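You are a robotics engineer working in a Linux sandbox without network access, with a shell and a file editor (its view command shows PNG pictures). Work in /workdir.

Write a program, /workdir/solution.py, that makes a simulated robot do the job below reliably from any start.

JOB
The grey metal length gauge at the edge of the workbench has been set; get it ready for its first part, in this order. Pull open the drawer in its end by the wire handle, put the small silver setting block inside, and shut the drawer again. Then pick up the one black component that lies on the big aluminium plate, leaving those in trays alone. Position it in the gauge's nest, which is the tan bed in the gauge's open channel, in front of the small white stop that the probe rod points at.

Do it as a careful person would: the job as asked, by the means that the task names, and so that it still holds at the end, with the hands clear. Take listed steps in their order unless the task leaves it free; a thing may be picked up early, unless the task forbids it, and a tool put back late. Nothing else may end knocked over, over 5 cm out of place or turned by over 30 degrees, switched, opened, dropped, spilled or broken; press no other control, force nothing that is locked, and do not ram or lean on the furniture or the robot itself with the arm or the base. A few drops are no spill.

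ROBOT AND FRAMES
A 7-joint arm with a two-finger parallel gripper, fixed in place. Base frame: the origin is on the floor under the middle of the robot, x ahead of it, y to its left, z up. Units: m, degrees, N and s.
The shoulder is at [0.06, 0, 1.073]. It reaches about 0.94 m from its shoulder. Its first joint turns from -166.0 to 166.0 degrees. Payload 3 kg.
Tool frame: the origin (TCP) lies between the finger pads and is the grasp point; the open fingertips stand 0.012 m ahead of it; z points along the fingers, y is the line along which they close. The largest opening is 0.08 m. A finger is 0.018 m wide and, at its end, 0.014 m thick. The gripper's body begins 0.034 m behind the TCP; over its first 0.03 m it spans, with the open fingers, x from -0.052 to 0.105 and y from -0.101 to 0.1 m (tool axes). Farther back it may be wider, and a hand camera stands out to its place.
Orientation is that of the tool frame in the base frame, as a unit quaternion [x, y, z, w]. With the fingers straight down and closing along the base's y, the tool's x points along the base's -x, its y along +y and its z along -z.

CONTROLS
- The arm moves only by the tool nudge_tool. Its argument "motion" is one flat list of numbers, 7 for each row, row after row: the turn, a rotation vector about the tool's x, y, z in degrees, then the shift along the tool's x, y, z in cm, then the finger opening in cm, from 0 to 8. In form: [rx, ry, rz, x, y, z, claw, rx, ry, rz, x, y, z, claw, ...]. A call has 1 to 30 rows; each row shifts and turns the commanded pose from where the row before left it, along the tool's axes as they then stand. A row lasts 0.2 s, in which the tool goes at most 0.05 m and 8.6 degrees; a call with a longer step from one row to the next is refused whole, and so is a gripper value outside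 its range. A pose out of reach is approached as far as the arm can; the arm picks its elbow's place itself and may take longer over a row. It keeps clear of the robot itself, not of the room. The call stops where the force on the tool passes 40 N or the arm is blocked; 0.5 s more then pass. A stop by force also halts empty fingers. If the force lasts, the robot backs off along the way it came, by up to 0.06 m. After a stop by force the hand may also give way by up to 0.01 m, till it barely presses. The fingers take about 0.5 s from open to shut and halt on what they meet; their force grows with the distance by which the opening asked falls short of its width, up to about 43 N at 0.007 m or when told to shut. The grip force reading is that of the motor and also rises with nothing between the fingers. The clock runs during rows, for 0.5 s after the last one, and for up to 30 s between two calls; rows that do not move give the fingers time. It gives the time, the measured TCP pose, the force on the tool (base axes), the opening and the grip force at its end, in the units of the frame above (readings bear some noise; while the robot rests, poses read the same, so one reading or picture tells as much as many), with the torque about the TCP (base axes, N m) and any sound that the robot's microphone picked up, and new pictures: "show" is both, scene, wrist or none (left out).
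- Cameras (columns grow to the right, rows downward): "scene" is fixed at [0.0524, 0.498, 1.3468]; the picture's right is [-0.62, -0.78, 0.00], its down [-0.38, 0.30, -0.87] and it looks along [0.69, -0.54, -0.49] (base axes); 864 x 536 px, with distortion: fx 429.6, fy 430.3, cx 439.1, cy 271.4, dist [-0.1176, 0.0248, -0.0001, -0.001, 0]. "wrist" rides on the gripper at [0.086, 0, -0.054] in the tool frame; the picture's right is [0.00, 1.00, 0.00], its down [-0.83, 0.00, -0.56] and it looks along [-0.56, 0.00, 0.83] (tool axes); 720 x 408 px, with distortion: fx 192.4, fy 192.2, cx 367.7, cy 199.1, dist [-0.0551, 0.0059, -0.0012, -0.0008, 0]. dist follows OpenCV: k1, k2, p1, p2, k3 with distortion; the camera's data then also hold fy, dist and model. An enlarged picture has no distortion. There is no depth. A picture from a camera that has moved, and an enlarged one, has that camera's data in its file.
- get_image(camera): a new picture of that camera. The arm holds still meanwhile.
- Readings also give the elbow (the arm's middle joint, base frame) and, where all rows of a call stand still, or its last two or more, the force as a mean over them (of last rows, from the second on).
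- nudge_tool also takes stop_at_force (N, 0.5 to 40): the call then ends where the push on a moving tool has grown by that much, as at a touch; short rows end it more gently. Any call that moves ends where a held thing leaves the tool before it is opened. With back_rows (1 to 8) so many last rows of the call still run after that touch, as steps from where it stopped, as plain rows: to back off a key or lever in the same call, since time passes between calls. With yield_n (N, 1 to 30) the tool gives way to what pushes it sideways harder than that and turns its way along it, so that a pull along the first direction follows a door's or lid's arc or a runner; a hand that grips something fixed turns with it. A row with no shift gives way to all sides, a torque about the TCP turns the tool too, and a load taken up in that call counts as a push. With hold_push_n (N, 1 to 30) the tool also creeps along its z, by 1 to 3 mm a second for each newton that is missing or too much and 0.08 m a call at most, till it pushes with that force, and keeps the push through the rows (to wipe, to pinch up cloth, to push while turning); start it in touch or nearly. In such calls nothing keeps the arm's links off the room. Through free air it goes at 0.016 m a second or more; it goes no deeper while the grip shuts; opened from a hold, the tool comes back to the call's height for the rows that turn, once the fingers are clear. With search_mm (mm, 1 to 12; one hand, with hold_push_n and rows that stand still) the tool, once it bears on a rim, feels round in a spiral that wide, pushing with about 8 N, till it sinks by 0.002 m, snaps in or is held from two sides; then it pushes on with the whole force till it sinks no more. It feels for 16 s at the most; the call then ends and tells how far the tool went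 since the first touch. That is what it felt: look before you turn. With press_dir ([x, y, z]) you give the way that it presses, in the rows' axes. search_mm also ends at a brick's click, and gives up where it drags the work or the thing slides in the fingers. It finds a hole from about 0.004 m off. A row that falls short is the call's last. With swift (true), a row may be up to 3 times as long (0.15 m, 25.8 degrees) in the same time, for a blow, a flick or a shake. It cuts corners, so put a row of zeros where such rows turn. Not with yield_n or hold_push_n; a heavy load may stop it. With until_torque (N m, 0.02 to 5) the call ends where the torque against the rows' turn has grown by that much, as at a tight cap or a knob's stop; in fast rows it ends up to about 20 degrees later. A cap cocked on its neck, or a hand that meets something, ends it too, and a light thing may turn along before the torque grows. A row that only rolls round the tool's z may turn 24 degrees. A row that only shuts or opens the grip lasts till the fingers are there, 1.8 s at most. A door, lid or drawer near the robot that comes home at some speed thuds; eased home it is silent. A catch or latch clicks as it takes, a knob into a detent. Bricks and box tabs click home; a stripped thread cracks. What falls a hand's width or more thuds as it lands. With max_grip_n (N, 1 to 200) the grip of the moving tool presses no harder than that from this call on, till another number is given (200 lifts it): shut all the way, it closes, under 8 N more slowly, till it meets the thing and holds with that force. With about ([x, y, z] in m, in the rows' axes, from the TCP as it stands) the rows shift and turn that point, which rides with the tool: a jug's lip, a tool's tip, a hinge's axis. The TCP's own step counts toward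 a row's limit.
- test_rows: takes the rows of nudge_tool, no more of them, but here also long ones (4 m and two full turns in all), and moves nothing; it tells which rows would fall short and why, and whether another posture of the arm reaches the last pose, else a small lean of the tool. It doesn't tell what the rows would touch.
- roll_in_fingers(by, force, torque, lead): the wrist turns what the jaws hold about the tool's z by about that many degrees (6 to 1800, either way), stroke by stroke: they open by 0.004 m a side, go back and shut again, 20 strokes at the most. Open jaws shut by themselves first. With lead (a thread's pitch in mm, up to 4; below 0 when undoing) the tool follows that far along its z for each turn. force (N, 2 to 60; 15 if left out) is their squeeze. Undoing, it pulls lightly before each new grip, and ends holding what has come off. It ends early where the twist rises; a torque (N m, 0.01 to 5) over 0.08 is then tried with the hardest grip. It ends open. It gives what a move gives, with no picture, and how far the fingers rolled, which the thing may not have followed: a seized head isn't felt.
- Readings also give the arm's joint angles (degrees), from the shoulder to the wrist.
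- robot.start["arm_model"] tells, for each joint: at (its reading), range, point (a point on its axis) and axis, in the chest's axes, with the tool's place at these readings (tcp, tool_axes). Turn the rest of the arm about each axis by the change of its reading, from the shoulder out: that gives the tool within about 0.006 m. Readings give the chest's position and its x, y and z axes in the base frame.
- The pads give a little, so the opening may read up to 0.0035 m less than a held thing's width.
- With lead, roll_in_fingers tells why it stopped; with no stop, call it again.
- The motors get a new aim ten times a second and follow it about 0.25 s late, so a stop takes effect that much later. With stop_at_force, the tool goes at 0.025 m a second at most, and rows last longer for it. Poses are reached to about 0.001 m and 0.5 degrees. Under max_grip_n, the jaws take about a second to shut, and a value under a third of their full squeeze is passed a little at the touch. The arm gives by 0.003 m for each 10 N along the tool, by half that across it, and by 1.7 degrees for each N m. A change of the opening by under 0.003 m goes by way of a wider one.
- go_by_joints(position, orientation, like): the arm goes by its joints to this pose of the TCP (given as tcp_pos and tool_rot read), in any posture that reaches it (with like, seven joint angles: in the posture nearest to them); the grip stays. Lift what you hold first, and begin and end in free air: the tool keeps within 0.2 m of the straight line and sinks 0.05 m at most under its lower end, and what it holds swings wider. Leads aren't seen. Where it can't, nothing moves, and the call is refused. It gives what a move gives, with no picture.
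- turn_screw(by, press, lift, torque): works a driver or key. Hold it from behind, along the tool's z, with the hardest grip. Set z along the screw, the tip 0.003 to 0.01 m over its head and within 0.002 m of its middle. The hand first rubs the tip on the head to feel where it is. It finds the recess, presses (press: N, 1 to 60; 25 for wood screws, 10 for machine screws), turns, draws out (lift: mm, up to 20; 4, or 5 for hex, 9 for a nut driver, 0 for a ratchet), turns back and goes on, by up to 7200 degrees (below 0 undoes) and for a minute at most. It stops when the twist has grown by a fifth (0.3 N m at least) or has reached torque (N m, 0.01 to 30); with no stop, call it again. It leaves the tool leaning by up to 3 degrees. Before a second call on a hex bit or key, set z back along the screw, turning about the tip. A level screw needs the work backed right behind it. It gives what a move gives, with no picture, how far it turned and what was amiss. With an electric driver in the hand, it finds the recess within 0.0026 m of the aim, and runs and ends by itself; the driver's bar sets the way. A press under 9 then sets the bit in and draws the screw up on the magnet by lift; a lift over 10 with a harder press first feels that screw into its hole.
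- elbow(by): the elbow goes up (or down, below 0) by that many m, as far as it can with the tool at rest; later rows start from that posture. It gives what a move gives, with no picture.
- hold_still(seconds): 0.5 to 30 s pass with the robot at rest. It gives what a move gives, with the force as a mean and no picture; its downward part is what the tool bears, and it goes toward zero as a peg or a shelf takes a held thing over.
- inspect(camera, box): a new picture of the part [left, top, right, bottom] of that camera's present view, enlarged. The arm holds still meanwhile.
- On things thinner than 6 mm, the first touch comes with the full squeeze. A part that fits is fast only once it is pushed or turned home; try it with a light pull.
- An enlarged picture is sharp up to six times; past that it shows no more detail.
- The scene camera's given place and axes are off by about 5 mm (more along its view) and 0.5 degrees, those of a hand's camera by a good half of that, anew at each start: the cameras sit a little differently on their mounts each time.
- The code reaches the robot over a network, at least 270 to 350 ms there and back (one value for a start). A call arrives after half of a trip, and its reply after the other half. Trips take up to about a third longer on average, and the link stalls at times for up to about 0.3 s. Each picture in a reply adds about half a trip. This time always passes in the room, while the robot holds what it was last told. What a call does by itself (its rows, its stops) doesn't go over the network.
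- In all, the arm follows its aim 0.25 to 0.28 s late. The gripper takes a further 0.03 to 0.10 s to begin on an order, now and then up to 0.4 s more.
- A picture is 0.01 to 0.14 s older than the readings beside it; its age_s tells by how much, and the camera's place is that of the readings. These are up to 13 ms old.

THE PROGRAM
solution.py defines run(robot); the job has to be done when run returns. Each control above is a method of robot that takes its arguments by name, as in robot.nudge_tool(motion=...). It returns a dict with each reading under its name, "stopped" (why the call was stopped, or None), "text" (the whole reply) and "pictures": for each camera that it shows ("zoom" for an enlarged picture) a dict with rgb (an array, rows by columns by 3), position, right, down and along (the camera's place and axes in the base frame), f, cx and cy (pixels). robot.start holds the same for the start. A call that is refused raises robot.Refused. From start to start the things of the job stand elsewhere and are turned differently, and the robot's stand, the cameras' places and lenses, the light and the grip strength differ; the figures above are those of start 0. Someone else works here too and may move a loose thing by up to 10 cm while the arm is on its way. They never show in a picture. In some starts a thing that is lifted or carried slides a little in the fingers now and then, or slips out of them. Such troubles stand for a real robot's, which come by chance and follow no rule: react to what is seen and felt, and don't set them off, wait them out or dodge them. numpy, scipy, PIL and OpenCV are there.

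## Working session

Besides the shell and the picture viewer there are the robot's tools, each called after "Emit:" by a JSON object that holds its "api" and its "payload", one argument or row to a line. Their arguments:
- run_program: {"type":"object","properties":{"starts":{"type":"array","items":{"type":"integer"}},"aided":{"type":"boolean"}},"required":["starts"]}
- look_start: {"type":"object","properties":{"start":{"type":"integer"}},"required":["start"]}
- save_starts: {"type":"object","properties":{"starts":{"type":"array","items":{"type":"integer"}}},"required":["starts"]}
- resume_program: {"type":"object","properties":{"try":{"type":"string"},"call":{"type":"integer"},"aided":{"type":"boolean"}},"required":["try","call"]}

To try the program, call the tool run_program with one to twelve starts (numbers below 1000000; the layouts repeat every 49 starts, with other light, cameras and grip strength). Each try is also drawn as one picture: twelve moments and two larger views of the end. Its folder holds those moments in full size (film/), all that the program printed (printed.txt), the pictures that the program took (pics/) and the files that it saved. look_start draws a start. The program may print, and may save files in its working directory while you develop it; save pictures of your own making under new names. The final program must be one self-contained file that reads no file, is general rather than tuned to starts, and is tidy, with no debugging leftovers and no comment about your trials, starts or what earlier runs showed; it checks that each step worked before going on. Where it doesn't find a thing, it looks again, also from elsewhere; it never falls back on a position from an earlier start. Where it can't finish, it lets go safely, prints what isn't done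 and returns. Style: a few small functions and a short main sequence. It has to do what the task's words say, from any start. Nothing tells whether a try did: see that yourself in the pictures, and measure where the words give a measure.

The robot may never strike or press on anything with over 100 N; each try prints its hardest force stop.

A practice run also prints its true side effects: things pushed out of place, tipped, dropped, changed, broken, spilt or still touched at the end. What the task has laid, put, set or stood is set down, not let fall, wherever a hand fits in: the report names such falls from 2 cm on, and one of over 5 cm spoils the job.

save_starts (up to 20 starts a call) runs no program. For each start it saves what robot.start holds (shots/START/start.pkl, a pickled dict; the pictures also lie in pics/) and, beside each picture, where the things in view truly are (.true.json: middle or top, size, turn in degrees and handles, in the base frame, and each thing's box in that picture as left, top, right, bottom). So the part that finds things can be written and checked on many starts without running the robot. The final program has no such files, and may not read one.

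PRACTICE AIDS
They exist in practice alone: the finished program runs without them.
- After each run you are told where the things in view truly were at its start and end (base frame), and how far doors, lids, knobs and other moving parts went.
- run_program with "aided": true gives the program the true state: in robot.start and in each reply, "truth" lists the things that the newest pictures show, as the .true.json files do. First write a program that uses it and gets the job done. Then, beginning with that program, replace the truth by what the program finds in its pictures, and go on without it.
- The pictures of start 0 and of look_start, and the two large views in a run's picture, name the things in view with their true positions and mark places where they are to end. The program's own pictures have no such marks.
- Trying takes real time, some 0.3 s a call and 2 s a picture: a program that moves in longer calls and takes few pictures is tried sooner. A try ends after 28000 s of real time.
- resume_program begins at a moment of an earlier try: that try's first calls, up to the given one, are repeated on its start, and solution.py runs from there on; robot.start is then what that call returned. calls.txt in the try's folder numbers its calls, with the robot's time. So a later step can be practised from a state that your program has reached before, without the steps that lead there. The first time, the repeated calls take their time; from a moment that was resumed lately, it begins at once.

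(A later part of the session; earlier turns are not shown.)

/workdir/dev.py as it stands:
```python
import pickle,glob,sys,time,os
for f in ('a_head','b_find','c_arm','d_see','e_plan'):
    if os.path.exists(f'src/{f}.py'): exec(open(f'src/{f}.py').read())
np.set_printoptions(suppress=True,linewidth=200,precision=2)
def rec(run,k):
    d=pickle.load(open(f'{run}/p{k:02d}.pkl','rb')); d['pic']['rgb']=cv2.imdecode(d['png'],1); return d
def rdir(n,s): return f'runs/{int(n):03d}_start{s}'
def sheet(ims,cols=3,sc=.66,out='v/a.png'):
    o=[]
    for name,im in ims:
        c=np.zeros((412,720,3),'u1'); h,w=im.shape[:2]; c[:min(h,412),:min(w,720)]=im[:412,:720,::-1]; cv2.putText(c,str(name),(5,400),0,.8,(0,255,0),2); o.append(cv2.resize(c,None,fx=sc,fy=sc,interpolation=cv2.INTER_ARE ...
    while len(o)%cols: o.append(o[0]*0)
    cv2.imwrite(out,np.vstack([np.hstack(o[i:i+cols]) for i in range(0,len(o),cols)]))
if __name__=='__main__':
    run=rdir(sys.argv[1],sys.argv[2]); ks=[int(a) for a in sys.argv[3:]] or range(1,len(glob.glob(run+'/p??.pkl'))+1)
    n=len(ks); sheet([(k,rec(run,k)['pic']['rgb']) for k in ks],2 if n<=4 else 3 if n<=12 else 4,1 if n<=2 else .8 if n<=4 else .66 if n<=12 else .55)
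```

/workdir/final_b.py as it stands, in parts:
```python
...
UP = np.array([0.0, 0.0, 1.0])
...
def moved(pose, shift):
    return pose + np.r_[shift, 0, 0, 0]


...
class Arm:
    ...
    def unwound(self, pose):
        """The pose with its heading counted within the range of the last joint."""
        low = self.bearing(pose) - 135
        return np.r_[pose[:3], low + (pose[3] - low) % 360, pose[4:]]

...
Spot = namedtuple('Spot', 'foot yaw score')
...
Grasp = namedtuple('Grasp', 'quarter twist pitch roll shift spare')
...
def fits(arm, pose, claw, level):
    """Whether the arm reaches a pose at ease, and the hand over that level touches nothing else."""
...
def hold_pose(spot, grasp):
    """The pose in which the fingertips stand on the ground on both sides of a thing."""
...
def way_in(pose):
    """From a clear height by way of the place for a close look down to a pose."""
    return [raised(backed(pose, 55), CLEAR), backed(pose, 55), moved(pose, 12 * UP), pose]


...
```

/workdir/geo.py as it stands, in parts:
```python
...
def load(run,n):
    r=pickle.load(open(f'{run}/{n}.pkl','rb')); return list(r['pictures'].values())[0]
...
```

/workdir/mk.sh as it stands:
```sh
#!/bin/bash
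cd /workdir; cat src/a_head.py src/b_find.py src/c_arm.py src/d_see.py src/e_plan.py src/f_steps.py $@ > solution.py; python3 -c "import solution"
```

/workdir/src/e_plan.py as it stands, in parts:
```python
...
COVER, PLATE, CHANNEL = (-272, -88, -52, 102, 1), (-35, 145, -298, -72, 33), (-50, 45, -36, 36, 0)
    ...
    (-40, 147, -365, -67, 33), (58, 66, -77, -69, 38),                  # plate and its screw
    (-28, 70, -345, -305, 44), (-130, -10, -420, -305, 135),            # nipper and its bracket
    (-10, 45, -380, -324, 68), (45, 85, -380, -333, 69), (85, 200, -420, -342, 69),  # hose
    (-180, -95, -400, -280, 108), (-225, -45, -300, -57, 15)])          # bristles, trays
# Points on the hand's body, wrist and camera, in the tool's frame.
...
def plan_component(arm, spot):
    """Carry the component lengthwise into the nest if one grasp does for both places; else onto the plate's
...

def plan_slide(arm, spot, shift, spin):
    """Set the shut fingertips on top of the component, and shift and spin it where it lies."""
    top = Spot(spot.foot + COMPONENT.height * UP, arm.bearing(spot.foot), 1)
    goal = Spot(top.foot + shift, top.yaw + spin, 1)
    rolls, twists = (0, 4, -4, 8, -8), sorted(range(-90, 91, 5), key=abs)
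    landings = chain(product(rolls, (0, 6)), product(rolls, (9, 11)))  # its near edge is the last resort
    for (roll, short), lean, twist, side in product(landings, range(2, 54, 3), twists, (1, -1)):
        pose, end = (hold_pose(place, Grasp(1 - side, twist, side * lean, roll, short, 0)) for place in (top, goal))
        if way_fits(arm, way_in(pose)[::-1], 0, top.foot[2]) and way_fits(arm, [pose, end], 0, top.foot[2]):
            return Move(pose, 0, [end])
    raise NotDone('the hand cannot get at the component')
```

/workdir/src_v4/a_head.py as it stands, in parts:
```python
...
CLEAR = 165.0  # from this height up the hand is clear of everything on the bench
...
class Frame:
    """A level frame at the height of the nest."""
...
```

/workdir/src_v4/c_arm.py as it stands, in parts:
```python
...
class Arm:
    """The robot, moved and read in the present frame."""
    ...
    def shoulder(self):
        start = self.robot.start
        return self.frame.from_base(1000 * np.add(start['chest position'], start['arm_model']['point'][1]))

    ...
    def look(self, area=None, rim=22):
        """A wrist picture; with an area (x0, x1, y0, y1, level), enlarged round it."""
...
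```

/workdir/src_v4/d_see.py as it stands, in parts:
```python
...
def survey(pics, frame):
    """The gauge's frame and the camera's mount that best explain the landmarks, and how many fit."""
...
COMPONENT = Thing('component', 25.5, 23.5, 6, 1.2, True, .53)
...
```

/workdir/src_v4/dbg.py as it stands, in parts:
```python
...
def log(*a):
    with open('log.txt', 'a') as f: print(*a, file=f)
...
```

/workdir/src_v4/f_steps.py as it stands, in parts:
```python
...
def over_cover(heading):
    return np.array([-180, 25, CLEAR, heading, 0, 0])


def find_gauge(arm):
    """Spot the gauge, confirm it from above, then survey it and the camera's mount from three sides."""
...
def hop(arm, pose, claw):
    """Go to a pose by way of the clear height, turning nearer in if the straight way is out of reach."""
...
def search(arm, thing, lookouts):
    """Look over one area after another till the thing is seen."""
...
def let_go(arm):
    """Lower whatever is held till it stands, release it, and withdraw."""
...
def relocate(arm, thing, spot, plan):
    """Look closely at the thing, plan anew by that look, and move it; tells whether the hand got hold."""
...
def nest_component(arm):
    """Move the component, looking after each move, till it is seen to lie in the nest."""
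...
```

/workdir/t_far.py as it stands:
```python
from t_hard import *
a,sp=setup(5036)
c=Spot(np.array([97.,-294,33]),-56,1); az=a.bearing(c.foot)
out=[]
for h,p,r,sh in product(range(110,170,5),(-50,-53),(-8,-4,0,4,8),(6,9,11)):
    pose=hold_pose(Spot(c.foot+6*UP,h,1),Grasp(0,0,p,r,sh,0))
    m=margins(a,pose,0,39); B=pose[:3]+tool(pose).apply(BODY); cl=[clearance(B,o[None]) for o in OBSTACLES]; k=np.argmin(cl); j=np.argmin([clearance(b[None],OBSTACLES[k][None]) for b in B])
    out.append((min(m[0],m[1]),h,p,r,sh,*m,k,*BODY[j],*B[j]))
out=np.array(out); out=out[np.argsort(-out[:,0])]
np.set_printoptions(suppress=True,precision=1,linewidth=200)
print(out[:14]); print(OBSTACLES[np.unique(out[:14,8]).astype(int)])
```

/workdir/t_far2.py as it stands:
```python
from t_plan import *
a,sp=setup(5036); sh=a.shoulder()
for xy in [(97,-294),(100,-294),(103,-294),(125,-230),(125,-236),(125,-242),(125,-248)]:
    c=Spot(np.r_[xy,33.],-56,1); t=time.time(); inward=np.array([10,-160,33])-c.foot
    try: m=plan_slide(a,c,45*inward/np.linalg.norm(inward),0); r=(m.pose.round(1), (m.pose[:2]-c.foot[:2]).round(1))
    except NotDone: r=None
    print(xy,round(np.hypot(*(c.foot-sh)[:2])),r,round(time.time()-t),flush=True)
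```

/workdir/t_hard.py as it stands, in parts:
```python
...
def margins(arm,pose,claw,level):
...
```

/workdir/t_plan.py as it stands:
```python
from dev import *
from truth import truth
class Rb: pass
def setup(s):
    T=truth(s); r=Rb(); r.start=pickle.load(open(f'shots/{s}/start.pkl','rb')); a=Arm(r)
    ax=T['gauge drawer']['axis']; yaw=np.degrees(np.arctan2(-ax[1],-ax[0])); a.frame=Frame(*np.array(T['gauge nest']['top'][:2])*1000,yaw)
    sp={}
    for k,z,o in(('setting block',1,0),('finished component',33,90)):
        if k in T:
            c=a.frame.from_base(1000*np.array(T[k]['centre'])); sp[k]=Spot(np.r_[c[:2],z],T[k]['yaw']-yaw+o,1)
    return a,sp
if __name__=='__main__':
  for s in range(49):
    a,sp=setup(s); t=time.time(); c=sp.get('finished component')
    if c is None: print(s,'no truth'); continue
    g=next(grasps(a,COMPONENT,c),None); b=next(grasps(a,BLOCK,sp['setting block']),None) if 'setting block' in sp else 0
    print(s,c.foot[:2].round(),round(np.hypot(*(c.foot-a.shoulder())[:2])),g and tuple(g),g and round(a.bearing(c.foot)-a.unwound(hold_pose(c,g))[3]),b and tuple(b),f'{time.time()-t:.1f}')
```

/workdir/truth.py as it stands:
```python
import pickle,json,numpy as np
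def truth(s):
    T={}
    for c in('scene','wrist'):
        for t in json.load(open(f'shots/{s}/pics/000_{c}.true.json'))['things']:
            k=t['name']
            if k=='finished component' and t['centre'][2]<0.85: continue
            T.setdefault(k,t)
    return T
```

View /workdir/v/nip.png

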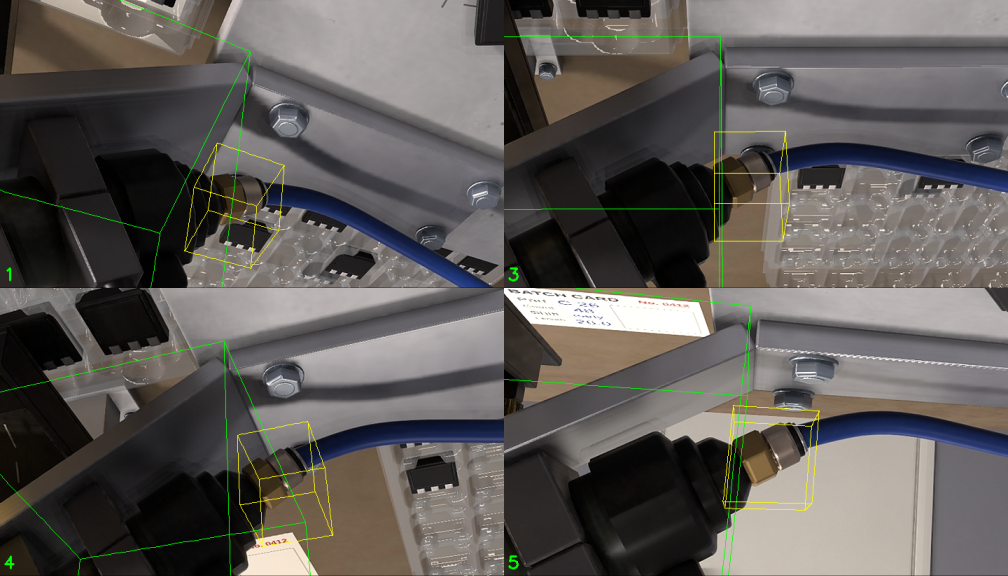

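```bash
cd /workdir && python3 - <<'E'
p='src/e_plan.py'; s=open(p).read()
a=s.index("    (-28, 70, -345, -305, 44)"); b=s.index("    (-180, -95, -400, -280, 108)")
s=s[:a]+"""    (-28, 70, -345, -305, 48), (-130, -27, -420, -305, 135), (-30, -8, -350, -324, 80),  # nipper, bracket, fitting
    (-10, 45, -380, -324, 68), (45, 85, -380, -333, 69), (85, 200, -420, -342, 69),  # hose
"""+s[b:]
open(p,'w').write(s)
E
timeout 500 python3 t_far2.py
cat > src/x_far.py <<'E'

def _run(robot):
    s = pickle.load(open('/workdir/shots/5036/start.pkl', 'rb')) if False else None
E
python3 - <<'E'
import pickle,numpy as np
s=pickle.load(open('/workdir/shots/5036/start.pkl','rb')); w={k:(np.array(v).tolist() if k!='rgb' else None) for k,v in s['pictures']['wrist'].items()}
open('/workdir/src/x_far.py','w').write(f'''

def _run(robot):
    arm = Arm(robot); here = robot.start
    w = {w!r}; w['rgb'] = np.zeros((408, 720, 3), 'u1')
    robot.start = dict(tcp_pos={list(s['tcp_pos'])!r}, tool_rot={list(s['tool_rot'])!r}, arm_model={s['arm_model']!r}, pictures=dict(wrist=w))
    robot.start['chest position'] = {list(s['chest position'])!r}
    arm.reply = robot.hold_still(seconds=.5)
    arm.frame, pics = Frame(255.2, 700, 90), []
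    for heading in (90, 0, -90):
        hop(arm, over_cover(heading), 80)
        pics.append(arm.look(COVER).pic)
    arm.frame, arm.mount, agreeing = survey(pics, arm.frame)
    try:
        nest_component(arm)
    except NotDone as e:
        print(e)
    let_go(arm)
''')
E
./mk.sh src/dbg.py src/x_far.py
```

```text
(97, -294) 935 None 7
(100, -294) 938 None 7
(103, -294) 940 None 7
(125, -230) 928 (array([ 118. , -223.7,   53.6,  137.7,  -50. ,    0. ]), array([-7. ,  6.3])) 1
(125, -236) 931 (array([ 117.4, -229.2,   55.2,  142.4,  -53. ,    4. ]), array([-7.6,  6.8])) 2
(125, -242) 934 (array([ 113.9, -231.7,   53.4,  137.1,  -53. ,    0. ]), array([-11.1,  10.3])) 4
(125, -248) 936 (array([ 113.2, -238.4,   56.9,  146.8,  -53. ,    8. ]), array([-11.8,   9.6])) 7
```

Emit:
{"api": "resume_program", "payload": {
  "try": "038_start5036",
  "call": 60
}}

```text
start 5036: the program ran to its end; ended at 149 s after 13 calls; force stops 0; side effects: part loose was dragged, not carried; picture: runs/041_start5036/film.png
truly, at the start (base frame, m): gauge drawer middle [0.231, 0.504, 0.79], slid to 0.0 (shut 0.0, open 0.15); setting block middle [0.246, 0.48, 0.837], turned 132.0 degrees; finished component middle [0.5, 0.726, 0.868], turned -59.0 degrees; gauge nest top [0.255, 0.7, 0.832], turned 90.0 degrees; finished component middle [0.388, 0.502, 0.824], turned 89.0 degrees; finished component middle [0.345, 0.535, 0.824], turned 90.0 degrees; reset button middle [0.467, 0.266, 0.837], slid to -0.0 (shut 0.0, open 0.004); finished component middle [0.345, 0.535, 0.807], turned 90.0 degrees; finished component middle [0.388, 0.535, 0.824], turned 91.0 degrees; gauge button middle [0.467, 0.217, 0.837], slid to -0.0 (shut 0.0, open 0.004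); finished component middle [0.431, 0.502, 0.824], turned 91.0 degrees; finished component middle [0.345, 0.568, 0.807], turned 91.0 degrees; finished component middle [0.474, 0.503, 0.841], turned 89.0 degrees; finished component middle [0.388, 0.568, 0.824], turned 89.0 degrees; steel rod middle [0.235, 0.621, 0.836], turned 90.0 degrees; finished component middle [0.431, 0.535, 0.824], turned 88.0 degrees
truly, at the end (base frame, m): gauge drawer middle [0.231, 0.504, 0.79], slid to 0.0 (shut 0.0, open 0.15); finished component middle [0.549, 0.797, 0.868], turned -56.0 degrees; gauge nest top [0.255, 0.7, 0.832], turned 90.0 degrees; finished component middle [0.432, 0.634, 0.824], turned 91.0 degrees; finished component middle [0.389, 0.601, 0.824], turned 90.0 degrees; finished component middle [0.388, 0.634, 0.807], turned 89.0 degrees; finished component middle [0.388, 0.568, 0.824], turned 89.0 degrees; blister tray middle [0.452, 0.569, 0.839], turned 90.0 degrees; steel rod middle [0.235, 0.621, 0.836], turned 90.0 degrees; gauge probe middle [0.255, 0.781, 0.836], slid to -0.0 (shut 0.0, open 0.036); second far bristle tips middle [0.548, 0.581, 0.928], slid to -0.0 (shut 0.0, open 0.028); finished component middle [0.345, 0.568, 0.807], turned 91.0 degrees; finished component middle [0.474, 0.634, 0.807], turned 91.0 degrees; blister tray middle [0.453, 0.568, 0.822], turned 90.0 degrees; finished component middle [0.388, 0.535, 0.824], turned 91.0 degrees; second far bristle tuft middle [0.548, 0.581, 0.895], turned to -0.0 degrees (shut 0.0, open 50.0)
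truly, parts that move: gauge drawer slides from 0 (shut) to 150 (open) mm: 0 at the start, 0 to 130.7 on the way, 0 at the end; reset button slides from 0 (shut) to 4 (open) mm: -0 at the start, -0 to -0 on the way, -0 at the end; gauge button slides from 0 (shut) to 4 (open) mm: -0 at the start, -0 to -0 on the way, -0 at the end; nip button slides from 0 (shut) to 4 (open) mm: -0 at the start, -0 to -0 on the way, -0 at the end; bench power switch turns from 0 (shut) to 90 (open) degrees: 90 at the start, 90 to 90 on the way, 90 at the end; gauge probe slides from 0 (shut) to 36 (open) mm: -0 at the start, -0 to -0 on the way, -0 at the end; second far bristle tips slides from 0 (shut) to 28 (open) mm: -0 at the start, -0 to -0 on the way, -0 at the end; far nipper jaw turns from 0 (shut) to 7 (open) degrees: 7 at the start, 7 to 7 on the way, 7 at the end
the hand cannot get at the component
```

```bash
cd /workdir && cp final_b.py solution.py; tail -n 4 runs/041_start5036/log.txt | cut -c1-200; python3 t_far.py; cat > t_far3.py <<'E'
from t_hard import *
a,sp=setup(5036); c=Spot(np.array([97.,-294,33]),-56,1); inward=np.array([10,-160,33])-c.foot; sh=45*inward/np.linalg.norm(inward)
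for h,p,r,s in ((140,-53,0,11),(135,-53,0,11),(140,-53,4,11),(145,-53,0,11)):
    pose=hold_pose(Spot(c.foot+6*UP,h,1),Grasp(0,0,p,r,s,0)); print(h,p,r,s,[(np.round(margins(a,q,0,39),1),fits(a,a.unwound(q),0,39)) for q in (*way_in(pose),moved(pose,sh))])
E
python3 t_far3.py
```

```text
     miss [0.3 0.8 1. ]
  [13] pic 5 search
  coarse 0.59 [  94. -292.   33.]
  locate component [ -35  145 -298  -72   33] (array([  94. , -292.2,   33. ]), 123, 0.43)
[[   1.3  145.   -53.     8.     9.     3.     1.3 -156.    14.   -16.   101.   -34.    -6.7 -335.9   72.8]
 [   1.1  145.   -50.     8.    11.     2.7    1.1 -159.    14.   -16.   101.   -34.    -6.9 -335.7   75.5]
 [   1.   120.   -53.    -8.    11.     2.7    1.  -135.    14.     5.   101.   -34.    -9.  -323.    72.7]
 [   0.9  135.   -53.     8.    11.     0.9    3.5 -141.    14.    -5.   101.   -34.    -9.1 -320.5   81.6]
 [   0.7  145.   -50.     8.     9.     0.7    2.7 -159.    14.   -16.   101.   -34.    -5.3 -336.8   75.5]
 [   0.6  125.   -53.    -4.    11.     2.4    0.6 -138.    14.     5.   101.   -34.    -7.4 -326.1   75.3]
 [   0.6  125.   -53.    -4.     9.     0.6    1.2 -138.    14.    -5.   101.   -34.    -9.7 -322.8   67.3]
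 [   0.2  135.   -53.     4.     9.     0.9    0.2 -144.    14.   -16.   101.   -34.   -11.3 -323.8   67. ]
 [   0.2  130.   -53.     4.    11.     0.2    3.8 -138.    14.     5.   101.   -34.    -6.6 -322.4   83.8]
 [   0.1  135.   -50.     4.    11.     0.1    0.6 -147.    14.   -16.   101.   -34.   -11.7 -323.4   69.4]
 [   0.1  140.   -50.     4.     9.     0.1    0.8 -156.    14.   -16.   101.   -34.    -7.2 -334.    69.4]
 [   0.1  145.   -53.     8.     6.     0.1    0.8 -156.    14.   -23.   101.   -55.   -19.6 -323.2   79.8]
 [   0.   120.   -53.    -8.     9.     1.     0.  -135.    14.     5.   101.   -34.    -8.  -324.8   72.7]
 [  -0.   135.   -53.     4.    11.     2.8   -0.  -144.    14.    -5.   101.   -34.    -8.  -327.    75.8]]
[[ -30   -8 -350 -324   80]]
140 -53 0 11 [(array([  59.8,   37.7, -162. ]), np.True_), (array([  53.,   -9., -162.]), False), (array([   6.9,    0.1, -162. ]), np.False_), (array([   4.8,   -6.1, -162. ]), np.False_), (array([  44.4,    0.5, -159. ]), False)]
135 -53 0 11 [(array([  57.2,   37.7, -153. ]), np.True_), (array([  51. ,   -1.6, -150. ]), np.False_), (array([   5.9,   -3.2, -150. ]), np.False_), (array([   3.9,   -3.2, -150. ]), np.False_), (array([  43.3,    3.6, -147. ]), np.True_)]
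140 -53 4 11 [(array([  57.5,   39.9, -156. ]), np.True_), (array([  51.5,   -3.8, -153. ]), np.False_), (array([   6.3,   -1. , -153. ]), np.False_), (array([   4.4,   -1.8, -153. ]), np.False_), (array([  43.9,    2.8, -150. ]), np.True_)]
145 -53 0 11 [(array([  61.1,   37.7, -174. ]), False), (array([  54. ,  -12.5, -171. ]), False), (array([   7.3,   -6.5, -171. ]), np.False_), (array([   5.2,   -9.3, -171. ]), np.False_), (array([  44.8,   -1. , -168. ]), False)]
```

```bash
cd /workdir && cat > src/x_out.py <<'E'

def _run(robot):
    arm = Arm(robot); find_gauge(arm)
    plate = [(PLATE, [-20, -110, CLEAR, -50, 20, 0]), (PLATE, [10, -210, CLEAR, -30, 25, 0])]
    try:
        for k in range(3):
            spot = search(arm, COMPONENT, plate * 2)
            def plan(spot):
                o = (spot.foot - arm.shoulder()) * [1, 1, 0]; r = np.linalg.norm(o); o /= r; log('  RADIUS', r)
                if k < 2:
                    return plan_slide(arm, spot, (o * -50 if k == 0 else o * 50), 0)
                for goal in (935, 933, 931, 928, 920):
                    try: return plan_slide(arm, spot, o * (goal - r), 0)
                    except NotDone: pass
            relocate(arm, COMPONENT, spot, plan)
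        spot = search(arm, COMPONENT, plate * 2); log('  RADIUS END', np.hypot(*(spot.foot - arm.shoulder())[:2]))
        nest_component(arm)
    except NotDone as e:
        print(e)
    let_go(arm)
E
./mk.sh src/dbg.py src/x_out.py
```

```text
(no output)
```

Emit:
{"api": "run_program", "payload": {
  "starts": [3,20],
  "aided": true
}}

```text
start 3: the program ran to its end; ended at 28 s after 17 calls; force stops 0; side effects: part loose was dragged, not carried; picture: runs/042_start3/film.png
truly, at the start (base frame, m): gauge drawer middle [0.454, -0.381, 0.79], slid to 0.0 (shut 0.0, open 0.15); setting block middle [0.409, -0.361, 0.837], turned 107.0 degrees; gauge drawer tray top [0.44, -0.381, 0.778], turned 0.0 degrees; finished component middle [0.712, -0.62, 0.868], turned -85.0 degrees; gauge nest top [0.65, -0.405, 0.832], turned 0.0 degrees; steel rod middle [0.571, -0.386, 0.836], turned 0.0 degrees; finished component middle [0.485, -0.496, 0.824], turned 0.0 degrees; finished component middle [0.485, -0.496, 0.807], turned 0.0 degrees; finished component middle [0.452, -0.538, 0.824], turned -1.0 degrees; finished component middle [0.485, -0.539, 0.824], turned 1.0 degrees; finished component middle [0.518, -0.496, 0.807], turned 1.0 degrees; finished component middle [0.518, -0.539, 0.824], turned -1.0 degrees; finished component middle [0.452, -0.581, 0.824], turned 1.0 degrees; thin air tube middle [0.652, -0.296, 0.821]; finished component middle [0.485, -0.582, 0.824], turned -2.0 degrees; finished component middle [0.551, -0.539, 0.824], turned 0.0 degrees
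truly, at the end (base frame, m): gauge drawer middle [0.454, -0.381, 0.79], slid to 0.0 (shut 0.0, open 0.15); setting block middle [0.409, -0.361, 0.837], turned 107.0 degrees; gauge drawer tray top [0.44, -0.381, 0.778], turned 0.0 degrees; finished component middle [0.664, -0.667, 0.868], turned -86.0 degrees; gauge nest top [0.65, -0.405, 0.832], turned 0.0 degrees; finished component middle [0.584, -0.582, 0.824], turned 1.0 degrees; finished component middle [0.551, -0.539, 0.824], turned 0.0 degrees; finished component middle [0.584, -0.538, 0.807], turned -1.0 degrees; finished component middle [0.518, -0.539, 0.824], turned -1.0 degrees; blister tray middle [0.518, -0.602, 0.839], turned 0.0 degrees; steel rod middle [0.571, -0.386, 0.836], turned 0.0 degrees; gauge probe middle [0.731, -0.405, 0.836], slid to -0.0 (shut 0.0, open 0.036); second far bristle tips middle [0.531, -0.698, 0.928], slid to -0.0 (shut 0.0, open 0.028); finished component middle [0.518, -0.496, 0.807], turned 1.0 degrees; finished component middle [0.584, -0.624, 0.807], turned 1.0 degrees; blister tray middle [0.518, -0.603, 0.822], turned 0.0 degrees
truly, parts that move: gauge drawer slides from 0 (shut) to 150 (open) mm: 0 at the start, 0 to 0 on the way, 0 at the end; gauge probe slides from 0 (shut) to 36 (open) mm: -0 at the start, -0 to -0 on the way, -0 at the end; second far bristle tips slides from 0 (shut) to 28 (open) mm: -0 at the start, -0 to -0 on the way, -0 at the end; far nipper jaw turns from 0 (shut) to 7 (open) degrees: 7 at the start, 7 to 7 on the way, 7 at the end; second far bristle tuft turns from 0 (shut) to 50 (open) degrees: -0 at the start, -0 to -0 on the way, -0 at the end
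the hand cannot get at the component

start 20: the program ran to its end; ended at 304 s after 110 calls; force stops 0; side effects: none; picture: runs/042_start20/film.png
truly, at the start (base frame, m): gauge drawer middle [0.554, -0.181, 0.79], slid to 0.0 (shut 0.0, open 0.15); setting block middle [0.539, -0.144, 0.837], turned -46.0 degrees; finished component middle [0.846, -0.408, 0.868], turned -145.0 degrees; gauge nest top [0.75, -0.205, 0.832], turned 0.0 degrees; nip button middle [0.217, -0.417, 0.837], slid to -0.0 (shut 0.0, open 0.004); gauge button middle [0.267, -0.417, 0.837], slid to -0.0 (shut 0.0, open 0.004); bench power switch middle [0.164, -0.417, 0.84], turned to 90.0 degrees (shut 0.0, open 90.0); reset button middle [0.316, -0.417, 0.837], slid to -0.0 (shut 0.0, open 0.004); ink pad middle [0.205, -0.54, 0.788], turned 0.0 degrees; raw component middle [0.363, -0.53, 0.787], turned 3.0 degrees; parts scale tare button middle [0.055, -0.536, 0.799], slid to -0.0 (shut 0.0, open 0.002); raw component middle [0.363, -0.582, 0.787], turned 7.0 degrees; raw component middle [0.415, -0.52, 0.787], turned 0.0 degrees; parts tray middle [0.415, -0.55, 0.786], turned 0.0 degrees; raw component middle [0.415, -0.582, 0.787], turned 1.0 degrees; parts scale middle [0.0, -0.45, 0.789], turned 0.0 degrees
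truly, at the end (base frame, m): gauge drawer middle [0.554, -0.181, 0.79], slid to 0.0 (shut 0.0, open 0.15); setting block middle [0.539, -0.144, 0.837], turned -46.0 degrees; finished component middle [0.748, -0.205, 0.835], turned -90.0 degrees; gauge nest top [0.75, -0.205, 0.832], turned 0.0 degrees; steel rod middle [0.671, -0.186, 0.836], turned 0.0 degrees; gauge probe middle [0.831, -0.205, 0.836], slid to -0.0 (shut 0.0, open 0.036); thin air tube middle [0.752, -0.096, 0.821]; long nylon shim middle [0.933, -0.208, 0.902], turned 0.0 degrees; finished component middle [0.651, -0.339, 0.824], turned 0.0 degrees; finished component middle [0.684, -0.338, 0.807], turned -1.0 degrees; finished component middle [0.618, -0.296, 0.807], turned 1.0 degrees; finished component middle [0.585, -0.296, 0.824], turned 0.0 degrees; finished component middle [0.618, -0.339, 0.824], turned -1.0 degrees; finished component middle [0.684, -0.382, 0.824], turned 1.0 degrees; finished component middle [0.585, -0.339, 0.824], turned 1.0 degrees; blister tray middle [0.618, -0.402, 0.839], turned 0.0 degrees
truly, parts that move: gauge drawer slides from 0 (shut) to 150 (open) mm: 0 at the start, 0 to 0 on the way, 0 at the end; nip button slides from 0 (shut) to 4 (open) mm: -0 at the start, -0 to -0 on the way, -0 at the end; gauge button slides from 0 (shut) to 4 (open) mm: -0 at the start, -0 to -0 on the way, -0 at the end; bench power switch turns from 0 (shut) to 90 (open) degrees: 90 at the start, 90 to 90 on the way, 90 at the end; reset button slides from 0 (shut) to 4 (open) mm: -0 at the start, -0 to -0 on the way, -0 at the end; parts scale tare button slides from 0 (shut) to 2 (open) mm: -0 at the start, -0 to -0 on the way, -0 at the end; gauge probe slides from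 0 (shut) to 36 (open) mm: -0 at the start, -0 to -0 on the way, -0 at the end; second far bristle tips slides from 0 (shut) to 28 (open) mm: -0 at the start, -0 to -0 on the way, -0 at the end
```

```bash
cd /workdir && cp final_b.py solution.py; grep -h RADIUS runs/042_*/log.txt; python3 sm.py 42
```

```text
  RADIUS 884.1662728136058
  RADIUS 884.7252560007468
  RADIUS 836.6406158062252
  RADIUS 837.3137295797096
  RADIUS 884.3771948999691
  RADIUS 886.8411540745224
  RADIUS END 927.1920209650099
  RADIUS 899.2058375795183
  RADIUS 899.2578254354095
042_start20 C(96,-202,124).75 C(96,-202,124).97 C(54,-179,125).81 C(54,-180,124).96 C(96,-200,125).73 C(98,-202,125).99 C(135,-219,121).60 bed0.65 C(134,-219,121).60 C(136,-220,122).91 g138,-50,0,0 C(113,-209,128).72 C(115,-210,128).00 g128,-45,0,36 C(-14,-99,120).93 C(-14,-99,120).00 g-60,0,0,36 C(-4,-0.2,180).81 
042_start3 C(61,-216,184).86 C-.09 C(13,-262,180).85 the hand cannot get at the component
miss std [1.   1.03 1.75] 99% [2.5 2.4 5.3]
```

```bash
cd /workdir && cat > t_mc4.py <<'E'
import sys
from t_plan import *
from multiprocessing import Pool
def sim(a,c):
    out=[]
    for k in range(5):
        try: m=plan_component(a,c)
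        except NotDone: return out+['NONE']
        e=m.way[-1]
        if m.claw==0: out.append('slide'); c=c._replace(foot=np.r_[(c.foot+(e-m.pose)[:3]*.8)[:2],33]); continue
        return out+['nest' if e[1]>-60 else 'stage']
    return out+['LOOP']
def job(r):
    s,x,y,rad=r; a,sp=setup(int(s)); yaw=(x*1000)%180; t=time.time()
    res=sim(a,Spot(np.array([x,y,33.]),yaw,1)); print(int(s),round(x),round(y),round(yaw),round(rad),' '.join(res),round(time.time()-t),flush=True)
if __name__=='__main__':
    R=np.load('mc3.npy'); R=R[np.random.default_rng(0).permutation(len(R))[:700]]
    hard=(R[:,3]<=936)&((R[:,3]>890)|(R[:,2]<-255)); print('#',len(R),'beyond',(R[:,3]>936).sum(),'hard',hard.sum(),flush=True)
    Pool(2).map(job,[np.array([3,13,-262,899.]),*R[hard]],1)
E
OMP_NUM_THREADS=1 OPENBLAS_NUM_THREADS=1 python3 t_mc4.py > mc4.txt 2>&1; wc -l mc4.txt
```

```text
189 mc4.txt
```

```bash
cd /workdir; head -1 mc4.txt; grep "^3 13 " mc4.txt; grep -E "NONE|LOOP" mc4.txt | sort -k5 -n; tail -n +2 mc4.txt | cut -d' ' -f6- | sed 's/ [0-9]*$//' | sort | uniq -c
```

```text
# 700 beyond 57 hard 187
3 13 -262 40 899 stage 1
14 59 -295 146 921 NONE 10
42 118 -98 157 934 NONE 9
12 84 -150 36 935 NONE 10
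31 74 -267 39 935 NONE 9
      4 NONE
     17 nest
      1 slide nest
     51 slide stage
    115 stage
```

```bash
cd /workdir && cat > src/x_edge.py <<'E'

def _run(robot):
    arm = Arm(robot); find_gauge(arm)
    plate = [(PLATE, [-20, -110, CLEAR, -50, 20, 0]), (PLATE, [10, -210, CLEAR, -30, 25, 0])]
    try:
        spot = search(arm, COMPONENT, plate * 2)
        def plan(spot):
            inward = np.array([10, -160, PLATE[4]]) - spot.foot
            m = plan_edge(arm, spot, 45 * inward / np.linalg.norm(inward), 0); log('  EDGE', spot.foot, m.pose.round(1)); return m
        relocate(arm, COMPONENT, spot, plan)
        spot = search(arm, COMPONENT, plate * 2); log('  EDGE END', spot.foot)
        nest_component(arm)
    except NotDone as e:
        print(e)
    let_go(arm)

E
python3 - <<'E'
s=open('src/e_plan.py').read(); f=s[s.index('def plan_slide'):].replace('plan_slide','plan_edge').replace("chain(product(rolls, (0, 6)), product(rolls, (9, 11)))","product(rolls, (11,))").replace('range(2, 54, 3)','range(53, 20, -3)')
open('src/x_edge.py','a').write(f)
E
./mk.sh src/dbg.py src/x_edge.py
```

```text
(no output)
```

Emit:
{"api": "run_program", "payload": {
  "starts": [12,22],
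  "aided": true
}}

```text
start 12: the program ran to its end; ended at 21 s after 11 calls; force stops 0; side effects: none; picture: runs/043_start12/film.png
truly, at the start (base frame, m): gauge drawer middle [0.193, -0.59, 0.79], slid to 0.0 (shut 0.0, open 0.15); setting block middle [0.258, -0.565, 0.837], turned -32.0 degrees; gauge drawer tray top [0.183, -0.581, 0.778], turned -45.0 degrees; finished component middle [0.323, -0.878, 0.868], turned 89.0 degrees; gauge nest top [0.315, -0.746, 0.832], turned -45.0 degrees; steel rod middle [0.273, -0.676, 0.836], turned -45.0 degrees; thin air tube middle [0.393, -0.67, 0.821]; finished component middle [0.134, -0.693, 0.824], turned -45.0 degrees; finished component middle [0.134, -0.693, 0.807], turned -45.0 degrees
truly, at the end (base frame, m): gauge drawer middle [0.193, -0.59, 0.79], slid to 0.0 (shut 0.0, open 0.15); setting block middle [0.258, -0.565, 0.837], turned -32.0 degrees; finished component middle [0.323, -0.878, 0.868], turned 89.0 degrees; gauge nest top [0.315, -0.746, 0.832], turned -45.0 degrees; finished component middle [0.143, -0.824, 0.824], turned -44.0 degrees; finished component middle [0.15, -0.771, 0.824], turned -45.0 degrees; finished component middle [0.174, -0.793, 0.807], turned -46.0 degrees; finished component middle [0.127, -0.747, 0.824], turned -46.0 degrees; steel rod middle [0.273, -0.676, 0.836], turned -45.0 degrees; blister tray middle [0.082, -0.793, 0.839], turned -45.0 degrees; gauge probe middle [0.372, -0.803, 0.836], slid to -0.0 (shut 0.0, open 0.036); second far bristle tips middle [0.023, -0.869, 0.928], slid to -0.0 (shut 0.0, open 0.028); finished component middle [0.157, -0.716, 0.807], turned -44.0 degrees; finished component middle [0.113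, -0.854, 0.807], turned -44.0 degrees; finished component middle [0.103, -0.724, 0.824], turned -44.0 degrees; blister tray middle [0.081, -0.793, 0.822], turned -45.0 degrees
truly, parts that move: gauge drawer slides from 0 (shut) to 150 (open) mm: 0 at the start, 0 to 0 on the way, 0 at the end; gauge probe slides from 0 (shut) to 36 (open) mm: -0 at the start, -0 to -0 on the way, -0 at the end; second far bristle tips slides from 0 (shut) to 28 (open) mm: -0 at the start, -0 to -0 on the way, -0 at the end
the hand cannot get at the component

start 22: the program ran to its end; ended at 147 s after 69 calls; force stops 0; side effects: none; picture: runs/043_start22/film.png
truly, at the start (base frame, m): gauge drawer middle [0.554, -0.181, 0.79], slid to 0.0 (shut 0.0, open 0.15); setting block middle [0.511, -0.228, 0.837], turned -95.0 degrees; finished component middle [0.84, -0.454, 0.868], turned 154.0 degrees; gauge nest top [0.75, -0.205, 0.832], turned 0.0 degrees; steel rod middle [0.671, -0.186, 0.836], turned 0.0 degrees; finished component middle [0.585, -0.296, 0.824], turned 0.0 degrees; finished component middle [0.585, -0.296, 0.807], turned 0.0 degrees; thin air tube middle [0.752, -0.096, 0.821]; finished component middle [0.552, -0.338, 0.824], turned -1.0 degrees
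truly, at the end (base frame, m): gauge drawer middle [0.554, -0.181, 0.79], slid to 0.0 (shut 0.0, open 0.15); setting block middle [0.511, -0.228, 0.837], turned -95.0 degrees; finished component middle [0.75, -0.206, 0.835], turned 90.0 degrees; gauge nest top [0.75, -0.205, 0.832], turned 0.0 degrees; steel rod middle [0.671, -0.186, 0.836], turned 0.0 degrees; gauge probe middle [0.831, -0.205, 0.836], slid to -0.0 (shut 0.0, open 0.036); thin air tube middle [0.752, -0.096, 0.821]; long nylon shim middle [0.933, -0.208, 0.902], turned 0.0 degrees; finished component middle [0.651, -0.339, 0.824], turned 0.0 degrees; finished component middle [0.684, -0.338, 0.807], turned -1.0 degrees; finished component middle [0.618, -0.296, 0.807], turned 1.0 degrees; finished component middle [0.585, -0.296, 0.824], turned 0.0 degrees; finished component middle [0.618, -0.339, 0.824], turned -1.0 degrees; finished component middle [0.684, -0.382, 0.824], turned 1.0 degrees; finished component middle [0.585, -0.339, 0.824], turned 1.0 degrees; blister tray middle [0.618, -0.402, 0.839], turned 0.0 degrees
truly, parts that move: gauge drawer slides from 0 (shut) to 150 (open) mm: 0 at the start, 0 to 0 on the way, 0 at the end; gauge probe slides from 0 (shut) to 36 (open) mm: -0 at the start, -0 to -0 on the way, -0 at the end; second far bristle tips slides from 0 (shut) to 28 (open) mm: -0 at the start, -0 to -0 on the way, -0 at the end; first far bristle tips slides from 0 (shut) to 28 (open) mm: -0 at the start, -0 to -0 on the way, -0 at the end; far nipper jaw turns from 0 (shut) to 7 (open) degrees: 7 at the start, 7 to 7 on the way, 7 at the end; second far bristle tuft turns from 0 (shut) to 50 (open) degrees: -0 at the start, -0 to -0 on the way, -0 at the end; second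 near bristle tips slides from 0 (shut) to 28 (open) mm: -0 at the start, -0 to -0 on the way, -0 at the end; first far bristle tuft turns from 0 (shut) to 50 (open) degrees: -0 at the start, -0 to -0 on the way, -0 at the end
```

```bash
cd /workdir && cp final_b.py solution.py; grep -h EDGE runs/043_*/log.txt; python3 sm.py 43
```

```text
  EDGE [  89.5  -246.75   33.  ] [  79.8 -235.1   53.4  130.   -53.     0. ]
  EDGE [  90.5  -248.75   33.  ] [  80.8 -237.1   53.4  129.9  -53.     0. ]
  EDGE END [  85.5 -245.    33. ]
043_start12 C(98,-87,42).83 the hand cannot get at the component
043_start22 C(90,-247,62).75 C(90,-249,64).94 C(86,-245,57).75 bed0.30 C(86,-246,58).74 C(86,-246,58).98 g148,-35,0,38 C(-12,-97,0).93 C(-12,-97,0).97 g0,0,0,36 C(0,-1.5,360).86 
miss std [1.23 1.15 1.62] 99% [3.  2.8 5.4]
```

```bash
cd /workdir && sed -i 's/range(2, 54, 3)/range(0, 54, 3)/' src/e_plan.py && ./mk.sh && cp solution.py final_c.py && md5sum solution.py && awk 'length>120' solution.py | wc -l && diff final_b.py solution.py; grep -n -i -E "print|open\(|pickle|truth|debug" solution.py
```

```text
0e1cb86b15c3a2672cd63b97634d4c57  solution.py
0
375c375,376
<     (-28, 70, -345, -305, 44), (-130, -10, -420, -305, 135), (-10, 200, -380, -322, 68),  # nipper, hose
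---
>     (-28, 70, -345, -305, 48), (-130, -27, -420, -305, 135), (-30, -8, -350, -324, 80),  # nipper, bracket, fitting
>     (-10, 45, -380, -324, 68), (45, 85, -380, -333, 69), (85, 200, -420, -342, 69),  # hose
506,507c507,509
<     for roll, short, lean, twist, side in product((0, 4, -4, 8, -8), (0, 6), range(0, 51, 3),
<                                                   sorted(range(-90, 91, 5), key=abs), (1, -1)):
---
>     rolls, twists = (0, 4, -4, 8, -8), sorted(range(-90, 91, 5), key=abs)
>     landings = chain(product(rolls, (0, 6)), product(rolls, (9, 11)))  # its near edge is the last resort
>     for (roll, short), lean, twist, side in product(landings, range(0, 54, 3), twists, (1, -1)):
706:        print(f'Not done: {"; ".join(left)}. Reason: {trouble}.')
```

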